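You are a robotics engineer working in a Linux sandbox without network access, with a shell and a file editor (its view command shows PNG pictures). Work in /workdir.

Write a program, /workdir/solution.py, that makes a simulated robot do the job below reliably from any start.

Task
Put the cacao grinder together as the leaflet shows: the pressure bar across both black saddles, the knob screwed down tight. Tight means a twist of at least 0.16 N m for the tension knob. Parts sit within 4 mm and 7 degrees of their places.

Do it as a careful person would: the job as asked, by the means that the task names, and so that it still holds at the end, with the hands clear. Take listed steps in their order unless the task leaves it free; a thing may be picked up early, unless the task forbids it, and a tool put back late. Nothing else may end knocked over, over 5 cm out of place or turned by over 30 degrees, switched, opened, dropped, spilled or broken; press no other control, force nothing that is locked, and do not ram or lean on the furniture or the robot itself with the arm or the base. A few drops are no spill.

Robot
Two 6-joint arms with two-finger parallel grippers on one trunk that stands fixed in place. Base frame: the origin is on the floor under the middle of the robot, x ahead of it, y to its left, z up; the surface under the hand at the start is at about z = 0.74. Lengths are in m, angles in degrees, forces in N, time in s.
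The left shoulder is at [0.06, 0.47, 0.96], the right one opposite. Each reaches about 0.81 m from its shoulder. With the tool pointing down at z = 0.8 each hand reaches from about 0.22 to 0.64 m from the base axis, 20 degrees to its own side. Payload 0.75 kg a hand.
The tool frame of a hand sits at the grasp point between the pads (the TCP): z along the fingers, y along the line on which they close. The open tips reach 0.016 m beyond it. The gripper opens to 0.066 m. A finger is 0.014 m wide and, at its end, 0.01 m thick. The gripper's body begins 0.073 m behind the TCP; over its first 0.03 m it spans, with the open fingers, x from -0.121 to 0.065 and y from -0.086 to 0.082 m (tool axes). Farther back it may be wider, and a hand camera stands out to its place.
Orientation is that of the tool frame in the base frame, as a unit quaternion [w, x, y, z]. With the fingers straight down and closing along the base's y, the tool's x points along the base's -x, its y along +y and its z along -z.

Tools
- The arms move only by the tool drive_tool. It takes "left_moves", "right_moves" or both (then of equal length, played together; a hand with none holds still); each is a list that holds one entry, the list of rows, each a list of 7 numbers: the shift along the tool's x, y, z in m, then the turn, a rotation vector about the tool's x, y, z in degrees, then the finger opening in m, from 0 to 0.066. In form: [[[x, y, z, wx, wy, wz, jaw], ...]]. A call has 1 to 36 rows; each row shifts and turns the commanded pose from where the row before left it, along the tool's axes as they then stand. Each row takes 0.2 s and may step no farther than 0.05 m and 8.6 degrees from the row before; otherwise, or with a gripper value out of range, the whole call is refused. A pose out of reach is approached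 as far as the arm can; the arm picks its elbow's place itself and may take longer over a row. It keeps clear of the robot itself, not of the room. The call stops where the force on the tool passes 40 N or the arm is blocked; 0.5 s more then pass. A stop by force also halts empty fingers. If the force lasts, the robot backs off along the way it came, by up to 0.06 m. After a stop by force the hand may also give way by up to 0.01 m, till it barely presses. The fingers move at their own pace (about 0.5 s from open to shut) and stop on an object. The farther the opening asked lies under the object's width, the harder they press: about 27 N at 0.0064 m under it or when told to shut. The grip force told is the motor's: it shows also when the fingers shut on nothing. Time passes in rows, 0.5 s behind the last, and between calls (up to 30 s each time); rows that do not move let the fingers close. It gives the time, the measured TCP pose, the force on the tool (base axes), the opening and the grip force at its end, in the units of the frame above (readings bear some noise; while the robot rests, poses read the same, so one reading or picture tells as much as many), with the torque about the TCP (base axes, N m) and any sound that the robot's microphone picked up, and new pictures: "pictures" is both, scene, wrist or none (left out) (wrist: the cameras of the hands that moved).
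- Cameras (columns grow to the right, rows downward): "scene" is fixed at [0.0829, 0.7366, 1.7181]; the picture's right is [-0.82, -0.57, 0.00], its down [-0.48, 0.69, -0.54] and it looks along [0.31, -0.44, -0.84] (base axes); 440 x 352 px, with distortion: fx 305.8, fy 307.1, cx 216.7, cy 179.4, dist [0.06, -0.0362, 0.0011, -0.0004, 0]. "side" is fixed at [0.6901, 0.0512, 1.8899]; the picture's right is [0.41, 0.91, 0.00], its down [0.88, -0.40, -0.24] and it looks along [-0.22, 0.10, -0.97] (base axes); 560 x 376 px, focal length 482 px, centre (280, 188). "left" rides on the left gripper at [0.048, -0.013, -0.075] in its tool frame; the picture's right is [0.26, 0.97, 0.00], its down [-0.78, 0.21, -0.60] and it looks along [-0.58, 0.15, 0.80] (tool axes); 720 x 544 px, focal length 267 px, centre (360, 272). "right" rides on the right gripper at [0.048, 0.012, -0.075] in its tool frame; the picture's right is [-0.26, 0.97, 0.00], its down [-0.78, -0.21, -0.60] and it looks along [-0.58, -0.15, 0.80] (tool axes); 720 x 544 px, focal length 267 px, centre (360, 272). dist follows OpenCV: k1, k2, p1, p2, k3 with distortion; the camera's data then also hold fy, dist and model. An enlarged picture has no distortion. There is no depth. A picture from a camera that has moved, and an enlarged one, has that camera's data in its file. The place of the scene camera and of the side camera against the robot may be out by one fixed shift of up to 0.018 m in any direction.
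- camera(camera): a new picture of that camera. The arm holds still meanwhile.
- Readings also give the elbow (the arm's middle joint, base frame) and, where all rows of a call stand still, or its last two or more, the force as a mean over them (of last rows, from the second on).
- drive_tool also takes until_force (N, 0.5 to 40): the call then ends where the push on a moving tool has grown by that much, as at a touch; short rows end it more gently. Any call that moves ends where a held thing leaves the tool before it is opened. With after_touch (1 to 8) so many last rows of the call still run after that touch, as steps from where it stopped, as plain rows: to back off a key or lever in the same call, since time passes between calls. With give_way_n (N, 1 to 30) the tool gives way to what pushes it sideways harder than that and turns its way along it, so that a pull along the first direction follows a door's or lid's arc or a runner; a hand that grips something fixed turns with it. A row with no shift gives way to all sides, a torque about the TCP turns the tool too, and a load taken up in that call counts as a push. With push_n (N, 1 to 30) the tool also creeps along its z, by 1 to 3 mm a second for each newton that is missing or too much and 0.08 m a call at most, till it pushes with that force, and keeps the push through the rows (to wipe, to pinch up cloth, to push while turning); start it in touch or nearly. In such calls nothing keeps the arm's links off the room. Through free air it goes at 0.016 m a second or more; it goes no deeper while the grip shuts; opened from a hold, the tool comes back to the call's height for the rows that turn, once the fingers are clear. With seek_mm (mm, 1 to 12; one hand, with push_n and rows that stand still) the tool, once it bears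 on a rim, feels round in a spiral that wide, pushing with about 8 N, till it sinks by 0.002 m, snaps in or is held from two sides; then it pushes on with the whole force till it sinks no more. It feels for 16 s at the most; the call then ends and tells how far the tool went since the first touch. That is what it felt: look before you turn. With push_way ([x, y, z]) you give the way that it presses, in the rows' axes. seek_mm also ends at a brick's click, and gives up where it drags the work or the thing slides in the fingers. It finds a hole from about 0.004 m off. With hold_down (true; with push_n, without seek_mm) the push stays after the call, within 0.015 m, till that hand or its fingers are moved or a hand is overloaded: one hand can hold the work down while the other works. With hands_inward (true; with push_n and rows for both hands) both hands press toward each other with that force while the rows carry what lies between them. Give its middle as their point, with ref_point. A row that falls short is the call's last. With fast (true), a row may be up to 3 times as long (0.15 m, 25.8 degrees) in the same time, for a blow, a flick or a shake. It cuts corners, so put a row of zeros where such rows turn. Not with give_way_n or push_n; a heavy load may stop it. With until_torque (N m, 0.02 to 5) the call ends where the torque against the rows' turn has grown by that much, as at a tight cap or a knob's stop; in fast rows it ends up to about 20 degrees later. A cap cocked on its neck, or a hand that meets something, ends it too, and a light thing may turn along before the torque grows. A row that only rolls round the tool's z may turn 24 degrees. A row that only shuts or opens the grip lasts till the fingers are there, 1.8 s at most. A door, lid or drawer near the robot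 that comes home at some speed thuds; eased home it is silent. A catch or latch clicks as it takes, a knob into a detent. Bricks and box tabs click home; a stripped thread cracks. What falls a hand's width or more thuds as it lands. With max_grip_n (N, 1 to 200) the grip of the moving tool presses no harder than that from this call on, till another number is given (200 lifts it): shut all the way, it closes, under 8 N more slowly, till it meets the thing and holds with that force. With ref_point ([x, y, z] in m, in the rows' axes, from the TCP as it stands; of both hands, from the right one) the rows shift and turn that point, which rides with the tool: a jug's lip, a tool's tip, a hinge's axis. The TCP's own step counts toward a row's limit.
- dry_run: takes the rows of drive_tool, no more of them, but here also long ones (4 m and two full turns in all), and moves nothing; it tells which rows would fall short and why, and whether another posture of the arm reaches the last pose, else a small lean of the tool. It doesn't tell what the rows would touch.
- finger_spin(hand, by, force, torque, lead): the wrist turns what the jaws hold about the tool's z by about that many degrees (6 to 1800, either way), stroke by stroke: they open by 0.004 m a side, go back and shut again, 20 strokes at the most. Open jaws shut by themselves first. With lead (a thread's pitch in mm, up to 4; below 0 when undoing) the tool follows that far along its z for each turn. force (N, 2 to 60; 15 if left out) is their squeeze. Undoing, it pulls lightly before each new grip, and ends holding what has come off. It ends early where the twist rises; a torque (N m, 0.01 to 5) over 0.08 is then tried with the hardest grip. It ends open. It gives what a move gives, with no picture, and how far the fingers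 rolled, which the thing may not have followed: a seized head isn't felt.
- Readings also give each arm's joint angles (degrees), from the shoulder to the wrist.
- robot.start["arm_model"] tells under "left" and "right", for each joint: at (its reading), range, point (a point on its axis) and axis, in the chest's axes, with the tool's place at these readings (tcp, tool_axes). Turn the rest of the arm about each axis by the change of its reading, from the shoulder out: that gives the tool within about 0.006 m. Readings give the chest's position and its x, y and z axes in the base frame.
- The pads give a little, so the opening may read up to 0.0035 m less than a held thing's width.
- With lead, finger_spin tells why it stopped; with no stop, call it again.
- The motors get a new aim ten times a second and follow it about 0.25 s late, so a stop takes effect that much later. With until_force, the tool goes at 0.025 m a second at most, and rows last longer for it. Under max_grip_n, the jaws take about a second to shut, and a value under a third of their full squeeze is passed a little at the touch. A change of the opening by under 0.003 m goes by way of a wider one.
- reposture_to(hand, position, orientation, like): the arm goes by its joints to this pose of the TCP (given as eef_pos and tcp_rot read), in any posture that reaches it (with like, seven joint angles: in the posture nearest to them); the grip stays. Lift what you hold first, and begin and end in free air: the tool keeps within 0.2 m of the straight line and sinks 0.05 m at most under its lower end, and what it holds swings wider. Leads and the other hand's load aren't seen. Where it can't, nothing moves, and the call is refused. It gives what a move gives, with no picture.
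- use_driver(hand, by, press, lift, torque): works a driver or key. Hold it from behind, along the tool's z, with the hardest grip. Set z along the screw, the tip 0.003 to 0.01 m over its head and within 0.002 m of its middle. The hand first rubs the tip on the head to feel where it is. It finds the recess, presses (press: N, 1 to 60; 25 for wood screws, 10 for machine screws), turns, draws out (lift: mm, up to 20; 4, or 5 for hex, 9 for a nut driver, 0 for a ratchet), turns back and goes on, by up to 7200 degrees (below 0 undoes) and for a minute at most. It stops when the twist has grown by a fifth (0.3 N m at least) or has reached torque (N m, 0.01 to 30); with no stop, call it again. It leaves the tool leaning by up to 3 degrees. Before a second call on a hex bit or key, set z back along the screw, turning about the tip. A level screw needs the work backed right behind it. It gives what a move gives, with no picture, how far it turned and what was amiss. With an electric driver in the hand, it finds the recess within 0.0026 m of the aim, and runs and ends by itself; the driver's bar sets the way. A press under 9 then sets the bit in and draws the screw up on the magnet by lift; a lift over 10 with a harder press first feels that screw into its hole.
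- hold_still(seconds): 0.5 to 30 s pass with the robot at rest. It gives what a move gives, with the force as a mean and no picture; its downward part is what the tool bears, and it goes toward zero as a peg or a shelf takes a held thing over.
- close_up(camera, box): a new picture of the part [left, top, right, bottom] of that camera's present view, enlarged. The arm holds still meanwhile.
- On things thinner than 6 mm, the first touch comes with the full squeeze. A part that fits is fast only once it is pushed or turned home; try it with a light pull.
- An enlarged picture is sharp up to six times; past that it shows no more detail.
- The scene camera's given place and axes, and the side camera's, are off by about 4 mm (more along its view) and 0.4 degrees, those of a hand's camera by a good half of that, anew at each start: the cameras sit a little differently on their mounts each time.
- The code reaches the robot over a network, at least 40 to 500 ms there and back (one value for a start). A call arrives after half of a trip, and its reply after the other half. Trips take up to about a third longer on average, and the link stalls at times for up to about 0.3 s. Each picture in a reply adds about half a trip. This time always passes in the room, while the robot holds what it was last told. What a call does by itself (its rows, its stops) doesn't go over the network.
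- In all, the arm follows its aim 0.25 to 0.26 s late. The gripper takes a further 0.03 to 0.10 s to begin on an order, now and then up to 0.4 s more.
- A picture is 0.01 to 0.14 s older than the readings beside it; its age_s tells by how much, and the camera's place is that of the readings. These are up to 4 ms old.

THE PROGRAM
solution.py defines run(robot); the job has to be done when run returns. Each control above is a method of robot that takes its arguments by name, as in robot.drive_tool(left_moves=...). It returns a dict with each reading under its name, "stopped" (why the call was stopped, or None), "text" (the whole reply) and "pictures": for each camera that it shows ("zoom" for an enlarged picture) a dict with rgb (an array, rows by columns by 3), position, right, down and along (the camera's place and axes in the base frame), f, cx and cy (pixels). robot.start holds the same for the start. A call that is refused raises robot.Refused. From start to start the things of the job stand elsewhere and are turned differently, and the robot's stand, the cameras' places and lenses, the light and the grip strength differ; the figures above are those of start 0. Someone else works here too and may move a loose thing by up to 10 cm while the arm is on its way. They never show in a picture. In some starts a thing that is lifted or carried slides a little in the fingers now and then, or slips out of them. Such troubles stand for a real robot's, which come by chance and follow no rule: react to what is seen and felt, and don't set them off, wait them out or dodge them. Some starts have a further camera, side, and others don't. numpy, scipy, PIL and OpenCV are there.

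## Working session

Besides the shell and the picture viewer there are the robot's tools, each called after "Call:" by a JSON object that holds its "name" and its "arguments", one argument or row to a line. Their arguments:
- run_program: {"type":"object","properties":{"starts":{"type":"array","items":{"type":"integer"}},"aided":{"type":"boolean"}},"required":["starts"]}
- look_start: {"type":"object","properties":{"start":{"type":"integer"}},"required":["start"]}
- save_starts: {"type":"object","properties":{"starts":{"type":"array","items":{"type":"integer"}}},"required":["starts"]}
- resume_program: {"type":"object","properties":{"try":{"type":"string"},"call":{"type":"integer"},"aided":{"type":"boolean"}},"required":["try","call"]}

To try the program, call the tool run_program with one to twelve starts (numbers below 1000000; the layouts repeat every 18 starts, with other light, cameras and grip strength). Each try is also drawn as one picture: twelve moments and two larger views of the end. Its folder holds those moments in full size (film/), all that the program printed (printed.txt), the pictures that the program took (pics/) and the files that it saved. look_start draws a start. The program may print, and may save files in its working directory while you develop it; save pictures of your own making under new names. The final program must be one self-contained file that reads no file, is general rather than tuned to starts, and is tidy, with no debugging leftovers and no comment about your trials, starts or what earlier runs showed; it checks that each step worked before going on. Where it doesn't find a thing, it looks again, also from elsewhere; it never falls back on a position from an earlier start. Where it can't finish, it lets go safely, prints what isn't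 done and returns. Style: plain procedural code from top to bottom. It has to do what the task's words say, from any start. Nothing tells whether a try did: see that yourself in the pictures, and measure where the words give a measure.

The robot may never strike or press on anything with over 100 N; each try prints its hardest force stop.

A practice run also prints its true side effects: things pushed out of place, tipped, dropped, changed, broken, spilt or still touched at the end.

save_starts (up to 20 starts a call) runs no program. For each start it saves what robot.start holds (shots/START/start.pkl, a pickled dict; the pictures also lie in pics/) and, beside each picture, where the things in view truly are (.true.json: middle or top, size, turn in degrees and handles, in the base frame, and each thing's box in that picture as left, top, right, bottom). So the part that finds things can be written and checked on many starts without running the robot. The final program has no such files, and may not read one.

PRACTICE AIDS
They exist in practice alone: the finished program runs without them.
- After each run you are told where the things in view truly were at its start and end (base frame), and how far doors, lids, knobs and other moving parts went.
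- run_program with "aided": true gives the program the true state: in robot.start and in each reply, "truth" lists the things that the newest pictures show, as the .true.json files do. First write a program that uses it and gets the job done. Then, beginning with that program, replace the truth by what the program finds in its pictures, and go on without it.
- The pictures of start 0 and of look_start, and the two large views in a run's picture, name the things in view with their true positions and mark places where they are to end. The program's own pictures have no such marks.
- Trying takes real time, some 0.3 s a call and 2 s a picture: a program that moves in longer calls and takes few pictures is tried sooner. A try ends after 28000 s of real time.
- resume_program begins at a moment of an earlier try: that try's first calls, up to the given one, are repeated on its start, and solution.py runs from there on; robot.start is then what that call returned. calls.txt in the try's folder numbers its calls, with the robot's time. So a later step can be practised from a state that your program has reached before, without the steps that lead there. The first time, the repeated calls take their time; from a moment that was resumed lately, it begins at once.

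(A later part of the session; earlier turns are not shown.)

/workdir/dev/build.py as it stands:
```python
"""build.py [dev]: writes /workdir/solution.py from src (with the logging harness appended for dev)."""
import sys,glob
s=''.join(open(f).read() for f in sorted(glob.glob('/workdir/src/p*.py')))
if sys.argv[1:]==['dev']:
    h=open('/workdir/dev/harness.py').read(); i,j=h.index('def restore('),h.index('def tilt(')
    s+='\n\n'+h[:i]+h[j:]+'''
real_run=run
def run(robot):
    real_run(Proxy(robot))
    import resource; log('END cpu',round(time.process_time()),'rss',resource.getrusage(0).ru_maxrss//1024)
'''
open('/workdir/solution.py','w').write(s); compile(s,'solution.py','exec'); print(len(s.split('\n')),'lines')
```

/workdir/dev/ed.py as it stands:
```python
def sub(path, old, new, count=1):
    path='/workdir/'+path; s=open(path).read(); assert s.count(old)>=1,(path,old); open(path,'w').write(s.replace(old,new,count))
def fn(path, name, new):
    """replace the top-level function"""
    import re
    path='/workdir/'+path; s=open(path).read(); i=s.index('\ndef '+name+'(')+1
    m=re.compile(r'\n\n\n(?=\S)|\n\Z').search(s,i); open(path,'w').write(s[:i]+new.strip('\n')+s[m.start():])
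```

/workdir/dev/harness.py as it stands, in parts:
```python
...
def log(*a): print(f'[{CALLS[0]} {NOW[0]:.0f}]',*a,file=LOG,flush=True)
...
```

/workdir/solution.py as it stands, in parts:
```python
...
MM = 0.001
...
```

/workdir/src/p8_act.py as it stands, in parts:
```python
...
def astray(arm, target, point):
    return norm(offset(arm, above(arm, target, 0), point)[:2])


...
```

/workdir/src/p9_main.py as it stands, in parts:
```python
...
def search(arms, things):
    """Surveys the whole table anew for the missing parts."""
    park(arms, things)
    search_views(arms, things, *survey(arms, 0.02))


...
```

```bash
cd /workdir; ls; ls bak; grep -n "def is_home" -A48 src/p8_act.py; grep -n "def fit_part" -A75 src/p9_main.py
```

```text
bak
dev
ov.py
pics
runs
shots
solution.py
src
start0
tr.py
solution_tidy_a.py
solution_tidy_b.py
src_ctx10
src_ctx11
src_ctx12
src_ctx13
src_ctx14
src_ctx15
src_ctx16
src_ctx17
src_ctx7
src_ctx8
src_ctx9
394:def is_home(plan, things, point):
395-    """Whether the held part has gone down into its seat, and not beside it. The cradle may have turned to take it in."""
396-    arm, carrier = plan["arm"], seats(plan["thing"]["name"], things)[1]
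397-    if height_above(arm, plan["to"], point) > 4 * MM:
398-        return False
399-    if astray(arm, plan["to"], point) > 3.5 * MM and carrier["name"] == "cradle":
400-        follow_carrier(plan, [take_picture(arm)], things)
401-    return astray(arm, plan["to"], point) < 6 * MM
402-
403-
404-def lowest_point(arm, target):
405-    """The middle of the held part's underside at the target, in the tool's frame."""
406-    shape = arm["held"]["shape"]
407-    underside = np.r_[carry(target, shape["middle"])[:2], carry(target, shape["corners"])[:, 2].min()]
408-    return carry(arm["hold"] @ inv(target), underside)
409-
410-
411-def bring_over(plan, things):
412-    """Carries the held part to just above its target and checks both. Gives what went wrong, or None."""
413-    arm, thing = plan["arm"], plan["thing"]
414-    room, arm["outward"] = make_room(things, [thing]), np.zeros(3)
415-    plan["lift"] = lift_to_clear(room, thing["name"], plan["to"])
416-    if thing["name"] == "knob" and plan["final"]:
417-        plan["to"] = plan["to"] @ turn(z=sweep(arm, room, plan["to"], plan["to"] @ inv(arm["hold"]))[0])
418-    if thing["name"] == "drum":
419-        start = levelled(tool_pose(arm) @ arm["hold"])
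420-        found = heavy_path(arm, start, drum_places(room, start, plan["to"]), arm["hold"])
421-        there = found and follow(arm, found[0], 0.6, rest=3)
422-    else:
423-        there = travel(arm, things, shift(z=plan["lift"] + 0.012) @ plan["to"] @ inv(arm["hold"]))
424-    thing["pose"] = tool_pose(arm) @ arm["hold"]
425-    if not holds(arm):
426-        return "slipped"
427-    if not there:
428-        return "not carried"
429-    views = [take_picture(arm, np.vstack([corners_of(thing), corners_of(thing) - 0.03 * UP]))]
430-    if not check_hold(arm, views, things) and plan["final"] and thing["name"] != "drum":
431-        return "askew in the hand"
432-    if not plan["final"] or thing["name"] == "drum":
433-        return None
434-    if not follow_carrier(plan, views + [take_picture(arm)], things):
435-        return "seat not there"
436-    carrier = seats(thing["name"], things)[1]
437-    if carrier["name"] == "cradle":
438-        arm["outward"] = unit((plan["to"] - carrier["pose"])[:3, 3] * [1, 1, 0])
439-    tool, points = plan["to"] @ inv(arm["hold"]), hand_points(round(arm["opening"] / MM))
440-    if joints_for(arm, tool) is None or clearance_at(make_room(things, [thing]), [shift(z=3 * MM) @ tool], points)[0] < 0:
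441-        return "askew in the hand"
442-    return None
264:def fit_part(arms, things, name):
265-    """Brings one part of this kind to its seat. Tells whether it sits there."""
266-    troubles = []
267-    while len(troubles) < 14:
268-        if not loose(things, name):
269-            troubles += ["not found"] * 5
270-            search(arms, things)
271-            continue
272-        plan = min((plan_move(arms, things, part) for part in loose(things, name)), key=lambda option: option["cost"])
273-        if not np.isfinite(plan["cost"]) or troubles[-3:] == ["missed"] * 3:
274-            if not troubles or name in ("drum", "cradle") or not drag(arms, things, plan["thing"]):
275-                find_again(arms, things, plan["thing"])
276-            troubles.append("out of reach")
277-            continue
278-        plan["insist"] = troubles[-2:] == ["lies otherwise"] * 2
279-        troubles.append(carry_out(plan, arms, things))
280-        if plan["thing"].get("seated"):
281-            if name == "scraper" and not loose(things, name):
282-                square_cradle(plan, arms, things)
283-            return True
284-    return False
285-
286-
287-def open_steps(things):
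288-    return STEPS[sum(bool(thing.get("seated")) for thing in things):]
289-
290-
291-def work(arms, things):
292-    """Does what is left of the job, and ends with the hands empty and clear."""
293-    for arm in arms:
294-        sync(arm, arm["q"])
295-        if arm["held"]:
296-            lay_down(arm, arms, things)
297-    if not things:
298-        things += first_look(arms)
299-    if things:
300-        if open_steps(things) == STEPS:
301-            make_way(arms, things)
302-        for name in open_steps(things):
303-            if not fit_part(arms, things, name):
304-                break
305-        park(arms, things)
306-
307-
308-def run(robot):
309-    arms, things = [make_arm(robot, hand) for hand in ("left", "right")], []
310-    for _ in range(4):
311-        try:
312-            work(arms, things)
313-            break
314-        except Exception as error:
315-            print("Interrupted:", error)
316-    if open_steps(things):
317-        print("Not done: these parts are not fitted:", ", ".join(open_steps(things)))
318-    elif not named(things, "knob")[0].get("tight"):
319-        print("Not done: the knob is not tight.")
320-    else:
321-        print("The grinder is put together and its knob is tight.")
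```

```bash
cd /workdir; sed -n 330,394p src/p8_act.py; sed -n 442,520p src/p8_act.py; cat dev/brief.sh; grep -n "is_home\|astray" dev/harness.py
```

```text
    A round part keeps its present turn. A saddle keeps out from the cradle's hub till its legs are past it."""
    if arm["held"]["name"] in ROUND:
        target = target @ turn(z=rotvec(inv(target) @ tool_pose(arm) @ arm["hold"])[2])
    out = np.interp(height, (0.02, 0.028), (0.6 * MM, 3 * MM)) if arm["held"]["name"] == "saddle" else 0
    return frame(p=height * UP + out * arm["outward"]) @ target @ inv(arm["hold"])


def height_above(arm, target, point):
    return -offset(arm, above(arm, target, 0), point)[2]


def lower(arm, target, point, lag=np.inf):
    """Lowers the held part toward the target in short steps, till it is there or catches. Gives the height left.

    High above the target it counts as caught as soon as it lags this far behind."""
    heights, habit, halts = [np.inf, height_above(arm, target, point)], arm["habit"], 0
    while True:
        aim = max(heights[-1] - 9 * MM, 0)
        through = move_vertically(arm, above(arm, target, aim), 0.12)
        heights.append(height_above(arm, target, point))
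        there = heights[-1] < (3 if aim == 0 else 1.2) * MM
        halts = halts + 1 if heights[-2] - heights[-1] < 2 * MM or heights[-3] - heights[-1] < 9 * MM else 0
        caught = halts > (0 if push(arm) > 8.5 else 2) or aim > 0.018 and heights[-1] - aim > lag
        if not through or there or caught:
            arm["habit"] = habit
            return heights[-1]


def feel_in(arm):
    """Lets the held part feel for its hole with a light push, and pushes it home."""
    down = read_pose(arm, arm["reply"])[:3, :3].T @ -UP
    take_readings(arm, arm["robot"].drive_tool(**{arm["hand"] + "_moves": [[[0.0] * 6 + [arm["jaw"]]] * 2]},
                                               push_n=8, seek_mm=4, push_way=down.tolist()))
    sync(arm, arm["q"])


def astray(arm, target, point):
    return norm(offset(arm, above(arm, target, 0), point)[:2])


def work_in(arm, target, point, lift):
    """Lowers the held part onto its seat from this high. Where it catches, it is aimed anew or feels its way."""
    height = lower(arm, target, point)
    if height > lift - 0.012 and astray(arm, target, point) > 1.5 * MM:
        move_vertically(arm, above(arm, target, height + 5 * MM), 0.15)
        settle(arm, above(arm, target, height + 3 * MM), point, 0.7 * MM, 2 * MM, yaw=2)
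        height = lower(arm, target, point)
    while height > 3 * MM and holds(arm):
        feel_in(arm)
        if not 3 * MM < height_above(arm, target, point) < height - 4 * MM or astray(arm, target, point) > 10 * MM:
            break
        height = lower(arm, target, point)


def follow_carrier(plan, views, things):
    """Moves the plan's target along with the thing that it rides on, as the views show that. Tells whether they do."""
    carrier = seats(plan["thing"]["name"], things)[1]
    on_carrier = inv(carrier["pose"]) @ plan["to"]
    seen = check_carrier(carrier, views, things)
    plan["to"] = carrier["pose"] @ on_carrier
    return seen


def is_home(plan, things, point):
    return None


def put_down(plan, things):
    """Carries the held part to its target and lowers it there. Gives what went wrong, or None.

    A runner would swing between the pads if it were pushed, so it is lifted and aimed a little differently instead."""
    arm, thing = plan["arm"], plan["thing"]
    wary = plan["final"] and thing["name"] == "runner"
    for inward, lag in ((0.7, 3.2), (1.5, 3.5), (0, 4), (0.7, 5), (2.2, 6), (-0.7, 7)) if wary else [(0, np.inf)] * 4:
        trouble = bring_over(plan, things)
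        if trouble:
            return trouble
        target = frame(p=-inward * MM * arm["outward"]) @ plan["to"]
        point = lowest_point(arm, target)
        for height in (6 * MM, MM):
            move_vertically(arm, above(arm, target, plan["lift"] + height), 0.15)
        if plan["final"]:
            settle(arm, above(arm, target, plan["lift"] + MM), point, 0.7 * MM, 3 * MM, yaw=8 if thing["name"] in ROUND else 1)
        if wary or not plan["final"]:
            home = lower(arm, target, point, lag * MM) < 12 * MM
        elif thing["name"] == "knob":
            home = lower(arm, target, point) < 6 * MM and start_thread(arm, target, things)
        else:
            work_in(arm, target, point, plan["lift"])
            home, target = is_home(plan, things, point), plan["to"]
        thing["pose"] = tool_pose(arm) @ arm["hold"]
        if not holds(arm):
            return "slipped"
        if home:
            thing["pose"] = above(arm, target, -plan["drop"]) @ arm["hold"]
            return None
    return "stuck"


def withdraw(arm, things, height):
    """Lets go, with the fingers as far apart as there is room for, and lifts the hand away."""
    room, spares = make_room(things), np.array([27, 18]) * MM
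    fingers_at = [hand_points(round(min(arm["width"] + spare, OPEN) / MM))[HAND_SHARES != 0] for spare in spares]
    let_go(arm, max(spares[[clearance_at(room, [tool_pose(arm)], points)[0] >= 3 for points in fingers_at]], default=SPARE))
    lift_hand(arm, height)
    set_jaw(arm, OPEN)


def lay_down(arm, arms, things):
    """Puts the held part on a free place of the board, or failing that where it came from."""
    thing = arm["held"]
    room, target = make_room(things, [thing]), thing["taken from"]
    if thing["name"] != "drum":
        places, lay = free_places(arms, room, named(things, "board")[0], thing["name"])
        grip = {"pose": inv(arm["hold"])[None], "width": np.array([arm["width"]])}
        costs, twins = hold_costs([arm], room, thing["name"], grip, places, 0.03)
        if np.isfinite(costs).any():
            best = (costs[:, 0, 0] + lay).argmin()
            target = places[best] @ symmetries(thing["name"])[twins[best, 0, 0]]
    if put_down({"arm": arm, "thing": thing, "to": target, "final": False, "drop": 0}, things) and holds(arm):
        held = tool_pose(arm) @ arm["hold"]
        beneath = shift(z=TABLE - carry(held, thing["shape"]["corners"])[:, 2].min()) @ held
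        arm["outward"] = np.zeros(3)
        lower(arm, beneath, lowest_point(arm, beneath))
        thing["pose"] = tool_pose(arm) @ arm["hold"]
    withdraw(arm, things, HOVER)


def square_cradle(plan, arms, things):
    """Swings the cradle, which has play on the shaft, square to the base by the scraper that was just set in."""
    arm, scraper = plan["arm"], plan["thing"]
    base, cradle = named(things, "base")[0], named(things, "cradle")[0]
    park(arms, things, but=arm)
    for _ in range(3):
        there = travel(arm, things, shift(z=HOVER) @ scraper["pose"] @ plan["grip"])
        seen = there and check_carrier(cradle, [take_picture(arm), take_picture(arm, corners_of(cradle))], things)
        yaw = (rotvec(base["pose"] @ inv(cradle["pose"]))[2] + 90) % 180 - 90
        if not seen or abs(yaw) < 1.5:
            return
        tool, arm["jaw"] = scraper["pose"] @ plan["grip"], plan["width"] + SPARE
        if reach_down(arm, tool):
            grasp(arm)
            motion = nudge(np.radians([0, 0, 0, 0, 0, yaw + 0.5 * np.sign(yaw)]), cradle["pose"][:3, 3])
#!/bin/bash
# usage: brief.sh RUN ; only the noteworthy lines
for d in $(ls -d /workdir/runs/$1*); do echo "== $d done=$(grep -c 'DONE.*seated' $d/log.txt) relays=$(grep -c 'PLAN.*relay' $d/log.txt) felt=$(grep -c felt $d/log.txt)"; grep -v "torque grew" $d/log.txt | grep -E -A0 "TROUBLE|DRAG|SQUARE|GAVE|EXCEPTION|Error|STOPPED|SOUND|END|SCREW|THREAD F|NOT HOME|LAY DOWN|BIG AGAIN|PULL|INSPECT|missing \['|DONE [a-z]+  +(\[|$)" | grep -v "^--" | cut -c1-${2:-150}; done
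171:@wrap('is_home')
173:    r=real(p,things,point); log(' home' if r else ' NOT HOME',round(astray(p['arm'],p['to'],point)*1000,1)); return r
```

```bash
cd /workdir; ls runs | tail -40; grep -h -i "astray\|home" runs/05[0-8]_*/log.txt | cut -c1-170 | head -150
```

```text
051_start105
051_start106
051_start107
051_start108
051_start122
052_start106
052_start124
052_start142
052_start160
052_start178
053_start111
053_start112
053_start113
053_start114
053_start115
054_start109
054_start112
054_start113
054_start116
054_start117
055_start200
055_start201
055_start202
055_start203
055_start204
056_start205
056_start206
056_start207
056_start208
056_start209
057_start116
057_start117
057_start201
057_start203
057_start205
058_start120
058_start121
058_start123
058_start125
058_start208
[254 401]  home 1.0
[294 460]  home 0.4
[338 521]  home 0.3
[458 717]  home 1.4
[532 838]  home 0.5
[768 1270]  home 0.0
[1062 1676]  home 1.2
[1130 1769]  home 0.7
[1173 1835]  home 0.9
[1210 1897]  home 1.0
[1240 1941]  home 0.7
[241 388]  home 1.9
[281 451]  home 0.9
[320 510]  home 0.2
[467 749]  home 1.1
[512 814]  home 1.0
[549 878]  home 0.9
[617 1003]  home 0.6
[681 1094]  home 0.6
[718 1150]  home 0.9
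[762 1216]  home 0.5
[805 1284]  home 0.9
[325 581]  home 1.3
[366 654]  home 0.9
[404 712]  home 0.9
[540 949]  home 0.4
[680 1194]  home 0.1
[752 1313]  home 0.5
[203 328]  home 0.8
[250 412]  home 0.7
[329 549]  home 0.6
[445 753]  home 0.6
[512 886]  home 1.2
[590 1026]  home 1.5
[677 1173]  home 1.6
[769 1307]  home 0.3
[813 1379]  home 0.9
[847 1438]  home 1.3
[885 1499]  home 1.3
[179 252]  home 1.2
[217 308]  home 0.8
[267 377]  home 0.5
[379 546]  home 0.5
[449 651]  home 0.6
[491 714]  home 0.1
[555 821]  home 1.0
[594 902]  home 1.3
[626 956]  home 0.7
[666 1012]  home 0.4
[701 1062]  home 0.8
[254 397]  home 0.6
[289 449]  home 0.5
[322 496]  home 0.7
[423 651]  home 0.8
[487 755]  home 0.7
[583 912]  home 0.9
[689 1079]  home 1.0
[752 1166]  home 1.0
[786 1221]  home 0.2
[822 1275]  home 0.5
[854 1324]  home 0.4
[277 420]  home 1.5
[317 481]  home 0.0
[392 592]  home 0.3
[535 816]  home 1.8
[601 925]  home 0.2
[638 989]  home 0.9
[704 1096]  home 0.2
[750 1163]  home 0.3
[805 1239]  home 1.0
[834 1283]  home 0.5
[870 1338]  home 0.2
[300 518]  home 1.3
[359 622]  home 1.8
[415 740]  NOT HOME 1.9
[471 851]  home 2.6
[526 958]  home 2.2
[569 1057]  home 1.5
[620 1151]  home 4.5
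[664 1238]  home 3.0
[700 1290]  home 0.4
[845 1485]  home 0.5
[959 1660]  home 0.5
[1003 1727]  home 0.1
[1074 1848]  home 0.5
[1256 2119]  home 1.1
[1321 2219]  home 0.4
[1351 2267]  home 0.5
[1398 2329]  home 0.3
[1452 2412]  home 0.3
[192 283]  home 1.4
[235 350]  home 0.8
[274 411]  home 0.8
[380 558]  home 2.0
[440 659]  home 0.4
[500 760]  home 0.3
[569 876]  home 0.7
[627 950]  home 0.4
[662 1000]  home 0.7
[691 1045]  home 0.3
[728 1093]  home 0.2
[290 529]  home 1.7
[335 603]  home 0.3
[378 668]  home 2.8
[494 851]  home 1.4
[528 901]  home 0.7
[600 1033]  home 1.0
[678 1157]  home 1.3
[746 1265]  home 1.0
[778 1324]  home 0.9
[821 1392]  home 0.2
[850 1439]  home 0.1
[285 458]  home 0.8
[321 511]  home 0.3
[396 619]  home 1.6
[509 781]  home 1.2
[544 832]  home 0.4
[612 942]  home 0.6
[717 1091]  home 0.2
[814 1210]  home 1.5
[849 1258]  home 0.5
[882 1305]  home 0.5
[909 1346]  home 0.2
[212 299]  home 0.7
[250 352]  home 0.7
[320 467]  home 0.5
[450 661]  home 0.8
[516 764]  home 1.4
[582 868]  home 0.5
[658 979]  home 1.4
[707 1042]  home 0.4
[747 1105]  home 0.7
[783 1157]  home 2.5
[817 1204]  home 0.8
[274 453]  home 0.9
[314 520]  home 1.1
[388 631]  home 0.2
[484 786]  home 0.9
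[514 840]  home 0.7
[587 978]  home 1.4
[661 1100]  home 1.0
[744 1225]  home 0.8
[779 1276]  home 0.7
[809 1321]  home 0.5
[867 1410]  home 0.5
[440 654]  home 0.7
[477 717]  home 0.3
[512 769]  home 0.2
[620 946]  home 0.2
[688 1056]  home 0.3
```

```bash
cd /workdir; python - <<'E'
import glob,re
for f in sorted(glob.glob('runs/0[345]*/log.txt')):
    L=open(f).read().split('\n')
    name=None
    for i,l in enumerate(L):
        m=re.search(r'PLAN (\w+)',l)
        if m: name=m.group(1)
        m=re.search(r' home ([\d.]+)',l)
        if m and float(m.group(1))>=3.0:
            print(f,name,l[:60]); 
            for k in L[max(0,i-3):i+3]: print('      ',k[:170])
E
```

```text
runs/040_start32/log.txt scraper [638 1098]  home 3.0
       [636 1098]   lower [ 0.  -4.2  2.9 -0.6 -0.3 -0.2] F [3.0, -3.6, 6.5]
       [638 1098]   crept [ 1.5  1.5 -0.5]
       [638 1098]   carrier cradle [-0.1 -0.6 -0.1] [ 0.1  0.1 -0.4] True
       [638 1098]  home 3.0
       [639 1100]   jaw 51.0 51.0 0.0
       [640 1103]    vert z 1007.8 [-0.7 -0.3  0.2] F [-0.1, -0.8, -6.9] w 51.0 lag [ 0.  -2.  -0.8  0.   0.   0.1]
runs/040_start36/log.txt cradle [213 290]  home 3.0
       [212 289]    vert z 910.1 [-0.3 -2.9  0. ] F [0.7, -2.5, 4.7] w 45.2 lag [-0.3 -0.1 -0.  -0.2 -0.1 -0.1]
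       [213 290]    vert z 904.7 [-0.3 -3.  -0. ] F [0.0, -2.6, 5.2] w 45.2 lag [-0.3 -0.2  0.3 -0.4 -0.4  0.2]
       [213 290]   lower [-0.5 -2.9 -0.   0.1  0.1 -0.5] F [0.0, -2.6, 5.2]
       [213 290]  home 3.0
       [214 291]   jaw 54.5 54.3 0.1
       [215 293]    vert z 1004.3 [-0.9  0.   0.2] F [0.8, 0.0, -6.5] w 54.3 lag [ 0.  -2.1 -1.  -0.1  0.3 -0. ]
runs/040_start36/log.txt saddle [373 552]  home 3.0
       [371 534]    vert z 904.9 [ 0.4 -1.4  3.1] F [0.9, 3.1, 11.4] w 15.0 lag [ 0.   0.3  0.1 -0.3 -0.5  0.4]
       [371 534]   lower [ 0.7 -1.6  3.1 -0.5 -0.6 -0.3] F [0.9, 3.1, 11.4]
       [373 552]   felt [-2.8 -1.   3.3 -0.4 -2.3  3.3] w 15.4
       [373 552]  home 3.0
       [374 553]   jaw 24.8 25.4 0.1
       [375 555]    vert z 968.0 [ 0.3 -0.3 -0.3] F [1.3, -0.4, -5.6] w 25.4 lag [ 0.  -2.8 -0.5  0.1  0.1  0.3]
runs/048_start89/log.txt bar [791 1234]  home 3.0
       [789 1231]   lower [ 0.2 -2.1  6.7 -0.6 -0.6 -0.1] F [-2.3, 0.2, 9.2]
       [790 1234] STOPPED drive_tool stopped in row 2 (left hand): it sank and bears again, or is held from two sides; the commanded pose is now the measured one
       [791 1234]   felt [ 0.9 -2.9  0.4 -0.8 -0.2  0.4] w 21.3
       [791 1234]  home 3.0
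       [792 1237]   jaw 49.0 49.6 0.0
       [793 1239]    vert z 1008.2 [-0.3  0.3  2.8] F [-1.0, -0.1, -5.0] w 49.6 lag [-0.1 -2.3 -0.8 -0.   0.2  0.3]
runs/053_start113/log.txt drum [620 1151]  home 4.5
       [619 1150]    vert z 889.1 [-5.8  1.1 -1.5] F [-16.9, 9.4, -1.0] w 31.3 lag [-0.2 -0.8 -1.2  1.6 -1.7 -0.6]
       [620 1151]    vert z 885.7 [-5.5  0.8  0.4] F [-20.7, 15.8, 7.3] w 31.3 lag [-0.2 -0.5 -1.4  1.7 -2.  -0.9]
       [620 1151]   lower [-4.5 -0.2  0.4 -1.4 -1.3  0. ] F [-20.7, 15.8, 7.3]
       [620 1151]  home 4.5
       [621 1153]   jaw 58.5 58.6 0.1
       [622 1157]    vert z 1044.4 [ 5.4 -3.3  0.1] F [1.4, 1.2, -5.7] w 58.6 lag [-0.2 -5.6  4.5  1.  -4.4 -0.9]
runs/053_start113/log.txt drum [664 1238]  home 3.0
       [662 1225]   lower [ 4.4 -1.4 63.4  0.2 -1.7  0. ] F [-9.0, 8.4, 12.8]
       [663 1237] STOPPED drive_tool stopped in row 2 (left hand): it sank and bears again, or is held from two sides; the commanded pose is now the measured one
       [664 1238]   felt [ 3.   0.7 -4.2  0.2 -1.7  0. ] w 31.1
       [664 1238]  home 3.0
       [665 1239]   jaw 58.5 58.2 0.0
       [666 1242]    vert z 1049.4 [-2.1  0.3  0.3] F [2.0, -0.6, -6.1] w 58.2 lag [-0.  -1.8 -1.   0.3  0.1 -0.2]
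runs/058_start120/log.txt scraper [506 739]  home 5.0
       [504 738]    vert z 927.4 [1.5 4.3 0.8] F [4.1, 3.4, 5.9] w 40.5 lag [ 0.5 -0.1 -0.1  0.5 -0.1  0.1]
       [504 738]   lower [ 1.8  4.6  0.8  0.3 -0.2  0.3] F [4.1, 3.4, 5.9]
       [506 739]   carrier cradle [0. 0. 0.] [ 0.  0. -0.] False
       [506 739]  home 5.0
       [507 741]   jaw 69.0 65.8 0.0
       [509 745]   jaw 66.0 65.8 0.0
```

```bash
cd /workdir; python - <<'E'
import sys; sys.path.insert(0,'dev')
from ed import sub
sub('src/p8_act.py','''    return astray(arm, plan["to"], point) < 6 * MM
''','''    return astray(arm, plan["to"], point) < (3.8 if carrier["name"] == "cradle" else 6) * MM
''')
E
sed -n 394,402p src/p8_act.py; python dev/build.py; python dev/lint.py; cp solution.py bak/solution_tidy_c.py; cp -r src bak/src_ctx18; md5sum solution.py; wc -l solution.py; diff bak/solution_tidy_b.py solution.py
```

```text
def is_home(plan, things, point):
    """Whether the held part has gone down into its seat, and not beside it. The cradle may have turned to take it in."""
    arm, carrier = plan["arm"], seats(plan["thing"]["name"], things)[1]
    if height_above(arm, plan["to"], point) > 4 * MM:
        return False
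    if astray(arm, plan["to"], point) > 3.5 * MM and carrier["name"] == "cradle":
        follow_carrier(plan, [take_picture(arm)], things)
    return astray(arm, plan["to"], point) < (3.8 if carrier["name"] == "cradle" else 6) * MM

2759 lines
unused top ['run'] dupes []
keys once ['down', 'along', 'position', 'cx', 'cy', 'stopped', 'ij', 'stable', 'zoom', 'turned in the hand', 'not carried', 'jammed', 'not tight', 'not found', 'out of reach']
long []
53dd92efab9cc5e28484ab1cfcbc6e8b  solution.py
2758 solution.py
1102c1102
< def identify(name, spot, reach, views, board, others, leaning=False):
---
> def identify(name, spot, reach, views, board, others, leaning=False, step=15):
1110c1110
<         for yaw in np.arange(0, period, 15 if shape["reach"] < 0.05 else 10):
---
>         for yaw in np.arange(0, period, step if shape["reach"] < 0.05 else step / 1.5):
1194c1194
< def try_kind(name, spot, views, board, things, least=0.38, leaning=False):
---
> def try_kind(name, spot, views, board, things, least=0.38, leaning=False, step=15):
1196c1196
<     share, T = identify(name, spot, 0.006 + SHAPES[name]["reach"], views, board, things, leaning)
---
>     share, T = identify(name, spot, 0.006 + SHAPES[name]["reach"], views, board, things, leaning, step)
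1598a1599,1604
> def levelled(T):
>     """The drum's pose once it is lifted off whatever it leans on."""
>     lean = norm(T[:2, 2])
>     return upright(T, T[2, 3] + 0.1 * lean) if lean > 0.05 else T
> 
> 
1610c1616
<     places = drum_places(room, drum["pose"], goal)
---
>     places = drum_places(room, levelled(drum["pose"]), goal)
1616c1622
<             path, end = heavy_path(arm, start, places, inv(grip)) or (None, None)
---
>             path, end = heavy_path(arm, upright(start, 0), places, inv(grip)) or (None, None)
2159c2165
<     return astray(arm, plan["to"], point) < 6 * MM
---
>     return astray(arm, plan["to"], point) < (3.8 if carrier["name"] == "cradle" else 6) * MM
2177c2183
<         start = tool_pose(arm) @ arm["hold"]
---
>         start = levelled(tool_pose(arm) @ arm["hold"])
2504,2505c2510,2511
<     for leaning, kinds, most in ((False, names, 0.5), (True, [name for name in names if name not in GRAINY], 0.42)):
<         found = list(filter(None, (try_kind(name, spot, views, board, all_but(things), 0.28, leaning) for name in kinds)))
---
>     for leaning, step, kinds, most in ((False, 6, names, 0.5), (True, 15, sorted(set(names) - set(GRAINY)), 0.42)):
>         found = list(filter(None, (try_kind(name, spot, views, board, all_but(things), 0.28, leaning, step) for name in kinds)))
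2538a2545,2553
> def propped_up(shape, T, views, blockers):
>     """The best pose near T for a shape that has one side up on something, and its share of edges found."""
>     guesses = []
>     for tilt, heading in itertools.product((4, 8, 12, 17, 22), range(0, 360, 30)):
>         pose = resting(shape, rot(*rot(z=heading) @ X * tilt) @ T[:3, :3], carry(T, shape["middle"]), BOARD_TOP)
>         guesses += [(score, slide @ pose) for score, slide in slide_search(views[0], [(shape, pose)], 0.03, blockers)]
>     return best_guess(shape, guesses, views[1:], views, blockers)
> 
> 
2558a2574,2576
>     if share and thing["name"] != "base":
>         leaning, T = propped_up(thing["shape"], motion @ thing["pose"], views, blockers)
>         motion, share = (T @ inv(thing["pose"]), leaning) if leaning > share + 0.04 else (motion, share)
```

Call:
{"name": "run_program", "arguments": {
  "starts": [210,211,212,213,214]
}}

```text
start 210: the program ran to its end; ended at 1172 s after 785 calls; force stops 0; side effects: none; picture: runs/059_start210/film.png
truly, at the start (base frame, m): grinder base middle [0.512, 0.305, 0.858], turned -91.0 degrees; grinder drum middle [0.598, 0.547, 0.79], turned 2.0 degrees; thrust ring middle [0.36, 0.3, 0.758], turned 151.0 degrees; runner cradle middle [0.543, 0.107, 0.783], turned 94.0 degrees; stone runner middle [0.325, 0.47, 0.78], turned -136.0 degrees; runner saddle middle [0.344, 0.192, 0.773], turned 40.0 degrees; drum scraper middle [0.3, 0.047, 0.759], turned 176.0 degrees; spring seat middle [0.393, 0.492, 0.758], turned 139.0 degrees; stone runner middle [0.402, 0.696, 0.78], turned -154.0 degrees; runner saddle middle [0.411, 0.032, 0.773], turned -91.0 degrees; drum scraper middle [0.566, -0.163, 0.745],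 turned -37.0 degrees; spring seat middle [0.395, 0.116, 0.758], turned 1.0 degrees; pressure bar middle [0.351, 0.039, 0.759], turned -91.0 degrees; pressure spring middle [0.322, 0.715, 0.764], turned 88.0 degrees; tension knob middle [0.419, -0.067, 0.766], turned -27.0 degrees; green cutting board middle [0.472, 0.306, 0.747], turned -91.0 degrees
truly, at the end (base frame, m): grinder base middle [0.511, 0.305, 0.858], turned -91.0 degrees; grinder drum middle [0.512, 0.306, 0.864], turned -103.0 degrees; thrust ring middle [0.512, 0.305, 0.882], turned 149.0 degrees; runner cradle middle [0.512, 0.305, 0.874], turned 89.0 degrees; stone runner middle [0.512, 0.355, 0.866], turned -91.0 degrees; runner saddle middle [0.512, 0.255, 0.889], turned 89.0 degrees; drum scraper middle [0.574, 0.304, 0.881], turned -1.0 degrees; spring seat middle [0.511, 0.305, 0.95], turned -145.0 degrees; stone runner middle [0.51, 0.255, 0.866], turned -91.0 degrees; runner saddle middle [0.514, 0.357, 0.889], turned -91.0 degrees; drum scraper middle [0.449, 0.306, 0.881], turned -1.0 degrees; spring seat middle [0.512, 0.306, 0.922], turned 57.0 degrees; pressure bar middle [0.512, 0.305, 0.913], turned -92.0 degrees; pressure spring middle [0.511, 0.307, 0.936], turned -158.0 degrees; tension knob middle [0.512, 0.305, 0.967], turned -34.0 degrees; runner rest middle [0.364, 0.609, 0.759], turned -91.0 degrees
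The grinder is put together and its knob is tight.

start 211: the program ran to its end; ended at 1587 s after 1233 calls; force stops 0; side effects: none; picture: runs/059_start211/film.png
truly, at the start (base frame, m): grinder base middle [0.466, 0.265, 0.858], turned -90.0 degrees; grinder drum middle [0.451, 0.489, 0.79], turned 175.0 degrees; thrust ring middle [0.315, 0.441, 0.758], turned 176.0 degrees; runner cradle middle [0.479, 0.033, 0.783], turned -177.0 degrees; stone runner middle [0.301, 0.671, 0.78], turned 49.0 degrees; runner saddle middle [0.361, 0.099, 0.773], turned -46.0 degrees; drum scraper middle [0.519, -0.162, 0.757], turned -64.0 degrees; spring seat middle [0.287, 0.168, 0.758], turned 176.0 degrees; stone runner middle [0.393, 0.667, 0.78], turned 39.0 degrees; runner saddle middle [0.395, -0.093, 0.773], turned -6.0 degrees; drum scraper middle [0.569, -0.177, 0.779], turned 150.0 degrees; spring seat middle [0.299, 0.215, 0.758], turned -159.0 degrees; pressure bar middle [0.316, -0.084, 0.759], turned -78.0 degrees; pressure spring middle [0.288, 0.092, 0.764], turned 125.0 degrees; tension knob middle [0.604, 0.192, 0.766], turned -9.0 degrees; scraper holder middle [0.514, -0.094, 0.774], turned -90.0 degrees
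truly, at the end (base frame, m): grinder base middle [0.421, 0.277, 0.858], turned -93.0 degrees; grinder drum middle [0.421, 0.277, 0.864], turned 178.0 degrees; thrust ring middle [0.421, 0.278, 0.882], turned 55.0 degrees; runner cradle middle [0.421, 0.278, 0.874], turned -94.0 degrees; stone runner middle [0.418, 0.227, 0.866], turned -94.0 degrees; runner saddle middle [0.417, 0.226, 0.889], turned -94.0 degrees; drum scraper middle [0.361, 0.27, 0.845], turned -3.0 degrees; spring seat middle [0.287, 0.168, 0.758], turned 176.0 degrees; stone runner middle [0.425, 0.329, 0.866], turned -94.0 degrees; runner saddle middle [0.426, 0.328, 0.889], turned -94.0 degrees; drum scraper middle [0.359, 0.282, 0.887], turned 176.0 degrees; spring seat middle [0.298, 0.033, 0.758], turned -57.0 degrees; pressure bar middle [0.316, -0.084, 0.759], turned -78.0 degrees; pressure spring middle [0.288, 0.092, 0.764], turned 125.0 degrees; tension knob middle [0.604, 0.192, 0.766], turned -9.0 degrees; runner rest middle [0.311, 0.565, 0.759], turned -90.0 degrees
Not done: these parts are not fitted: scraper, bar, seat, spring, seat, knob

start 212: the program ran to its end; ended at 1733 s after 1043 calls; force stops 0; side effects: none; picture: runs/059_start212/film.png
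truly, at the start (base frame, m): grinder base middle [0.561, 0.264, 0.858], turned -91.0 degrees; grinder drum middle [0.602, 0.58, 0.79], turned 101.0 degrees; thrust ring middle [0.721, 0.3, 0.744], turned 124.0 degrees; runner cradle middle [0.594, 0.048, 0.783], turned -91.0 degrees; stone runner middle [0.412, 0.606, 0.784], turned -91.0 degrees; runner saddle middle [0.522, -0.072, 0.773], turned 99.0 degrees; drum scraper middle [0.647, -0.146, 0.759], turned -81.0 degrees; spring seat middle [0.438, 0.413, 0.758], turned 95.0 degrees; stone runner middle [0.371, 0.465, 0.78], turned -163.0 degrees; runner saddle middle [0.569, -0.181, 0.766], turned 94.0 degrees; drum scraper middle [0.653, -0.059, 0.759], turned 53.0 degrees; spring seat middle [0.374, 0.202, 0.758], turned -122.0 degrees; pressure bar middle [0.394, -0.037, 0.759], turned -66.0 degrees; pressure spring middle [0.567, 0.396, 0.764], turned -69.0 degrees; tension knob middle [0.405, 0.131, 0.766], turned -91.0 degrees; green cutting board middle [0.522, 0.264, 0.747], turned -91.0 degrees
truly, at the end (base frame, m): grinder base middle [0.496, 0.272, 0.858], turned -88.0 degrees; grinder drum middle [0.497, 0.272, 0.864], turned 149.0 degrees; thrust ring middle [0.497, 0.273, 0.882], turned -122.0 degrees; runner cradle middle [0.497, 0.273, 0.874], turned -89.0 degrees; stone runner middle [0.498, 0.223, 0.866], turned 92.0 degrees; runner saddle middle [0.496, 0.324, 0.889], turned 91.0 degrees; drum scraper middle [0.559, 0.274, 0.881], turned 1.0 degrees; spring seat middle [0.496, 0.272, 0.922], turned -146.0 degrees; stone runner middle [0.496, 0.323, 0.866], turned 91.0 degrees; runner saddle middle [0.498, 0.222, 0.889], turned -89.0 degrees; drum scraper middle [0.434, 0.272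, 0.881], turned 1.0 degrees; spring seat middle [0.496, 0.273, 0.95], turned -95.0 degrees; pressure bar middle [0.497, 0.272, 0.913], turned 93.0 degrees; pressure spring middle [0.495, 0.273, 0.936], turned 85.0 degrees; tension knob middle [0.497, 0.272, 0.967], turned 23.0 degrees; runner rest middle [0.41, 0.567, 0.759], turned -90.0 degrees
The grinder is put together and its knob is tight.

start 213: the program ran to its end; ended at 1570 s after 925 calls; force stops 0; side effects: none; picture: runs/059_start213/film.png
truly, at the start (base frame, m): grinder base middle [0.512, 0.21, 0.858], turned -90.0 degrees; grinder drum middle [0.541, 0.488, 0.79], turned 115.0 degrees; thrust ring middle [0.318, 0.177, 0.758], turned 160.0 degrees; runner cradle middle [0.57, -0.019, 0.783], turned -101.0 degrees; stone runner middle [0.343, 0.323, 0.78], turned 125.0 degrees; runner saddle middle [0.675, 0.154, 0.759], turned 96.0 degrees; drum scraper middle [0.617, -0.179, 0.759], turned -25.0 degrees; spring seat middle [0.3, 0.123, 0.758], turned -79.0 degrees; stone runner middle [0.326, 0.408, 0.78], turned 89.0 degrees; runner saddle middle [0.452, -0.164, 0.773], turned 127.0 degrees; drum scraper middle [0.41, -0.08, 0.759], turned -177.0 degrees; spring seat middle [0.38, 0.16, 0.758], turned 40.0 degrees; pressure bar middle [0.358, -0.06, 0.759], turned -90.0 degrees; pressure spring middle [0.646, 0.292, 0.764], turned 73.0 degrees; tension knob middle [0.339, 0.053, 0.766], turned -78.0 degrees; green cutting board middle [0.473, 0.21, 0.747], turned -90.0 degrees
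truly, at the end (base frame, m): grinder base middle [0.469, 0.261, 0.858], turned -95.0 degrees; grinder drum middle [0.469, 0.262, 0.864], turned 155.0 degrees; thrust ring middle [0.469, 0.261, 0.882], turned 18.0 degrees; runner cradle middle [0.47, 0.261, 0.874], turned -95.0 degrees; stone runner middle [0.466, 0.211, 0.866], turned -95.0 degrees; runner saddle middle [0.474, 0.311, 0.889], turned -95.0 degrees; drum scraper middle [0.532, 0.256, 0.881], turned -4.0 degrees; spring seat middle [0.47, 0.261, 0.922], turned 96.0 degrees; stone runner middle [0.474, 0.311, 0.866], turned -95.0 degrees; runner saddle middle [0.466, 0.21, 0.889], turned -95.0 degrees; drum scraper middle [0.408, 0.266, 0.881], turned -6.0 degrees; spring seat middle [0.469, 0.261, 0.95], turned -55.0 degrees; pressure bar middle [0.469, 0.261, 0.913], turned -92.0 degrees; pressure spring middle [0.468, 0.261, 0.936], turned 139.0 degrees; tension knob middle [0.469, 0.261, 0.967], turned -55.0 degrees; runner rest middle [0.358, 0.51, 0.759], turned -90.0 degrees
The grinder is put together and its knob is tight.

start 214: the program ran to its end; ended at 2132 s after 1356 calls; force stops 0; side effects: none; picture: runs/059_start214/film.png
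truly, at the start (base frame, m): grinder base middle [0.562, 0.26, 0.858], turned -90.0 degrees; grinder drum middle [0.594, 0.527, 0.79], turned -10.0 degrees; thrust ring middle [0.428, 0.432, 0.758], turned 1.0 degrees; runner cradle middle [0.598, 0.045, 0.783], turned -90.0 degrees; stone runner middle [0.42, 0.722, 0.765], turned -156.0 degrees; runner saddle middle [0.528, -0.107, 0.773], turned 1.0 degrees; drum scraper middle [0.412, -0.111, 0.759], turned -59.0 degrees; spring seat middle [0.382, 0.369, 0.758], turned -145.0 degrees; stone runner middle [0.36, 0.474, 0.78], turned 72.0 degrees; runner saddle middle [0.634, -0.178, 0.766], turned -85.0 degrees; drum scraper middle [0.714, 0.11, 0.779], turned 101.0 degrees; spring seat middle [0.432, 0.383, 0.758], turned -167.0 degrees; pressure bar middle [0.417, 0.003, 0.759], turned 167.0 degrees; pressure spring middle [0.364, 0.316, 0.764], turned -171.0 degrees; tension knob middle [0.354, 0.123, 0.766], turned 169.0 degrees; scraper holder middle [0.608, -0.1, 0.774], turned -90.0 degrees
truly, at the end (base frame, m): grinder base middle [0.521, 0.278, 0.858], turned -90.0 degrees; grinder drum middle [0.522, 0.279, 0.864], turned 41.0 degrees; thrust ring middle [0.521, 0.278, 0.882], turned -20.0 degrees; runner cradle middle [0.521, 0.278, 0.874], turned -90.0 degrees; stone runner middle [0.52, 0.227, 0.866], turned -90.0 degrees; runner saddle middle [0.521, 0.328, 0.889], turned -90.0 degrees; drum scraper middle [0.583, 0.278, 0.881], turned 0.0 degrees; spring seat middle [0.522, 0.278, 0.922], turned 88.0 degrees; stone runner middle [0.521, 0.328, 0.866], turned -90.0 degrees; runner saddle middle [0.521, 0.226, 0.889], turned 90.0 degrees; drum scraper middle [0.459, 0.279, 0.881], turned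 0.0 degrees; spring seat middle [0.521, 0.278, 0.95], turned -48.0 degrees; pressure bar middle [0.521, 0.279, 0.913], turned 91.0 degrees; pressure spring middle [0.522, 0.277, 0.936], turned 116.0 degrees; tension knob middle [0.521, 0.278, 0.967], turned 28.0 degrees; runner rest middle [0.408, 0.56, 0.759], turned -90.0 degrees
The grinder is put together and its knob is tight.
```

```bash
cd /workdir; ls runs/059_start211 runs/059_start211/film; ls runs/059_start211/pics | wc -l; cat runs/059_start211/printed.txt; head -3 runs/059_start211/calls.txt; for d in runs/059*; do stat -c '%y %n' $d/film.png; done; nproc; free -m
```

```text
runs/059_start211:
calls.txt
film
film.png
pics
printed.txt
solution.py

runs/059_start211/film:
00_0s.png
01_36s.png
02_94s.png
03_141s.png
04_237s.png
05_387s.png
06_541s.png
07_838s.png
08_986s.png
09_1152s.png
10_1418s.png
11_1587s.png
672
Not done: these parts are not fitted: scraper, bar, seat, spring, seat, knob
1 0.8 s reposture_to
2 1.6 s reposture_to
3 3.3 s reposture_to
1970-01-01 00:00:00.000000000 +0000 runs/059_start210/film.png
1970-01-01 00:00:00.000000000 +0000 runs/059_start211/film.png
1970-01-01 00:00:00.000000000 +0000 runs/059_start212/film.png
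1970-01-01 00:00:00.000000000 +0000 runs/059_start213/film.png
1970-01-01 00:00:00.000000000 +0000 runs/059_start214/film.png
2
               total        used        free      shared  buff/cache   available
Mem:            3984         349        3583          13         308        3634
Swap:              0           0           0
```

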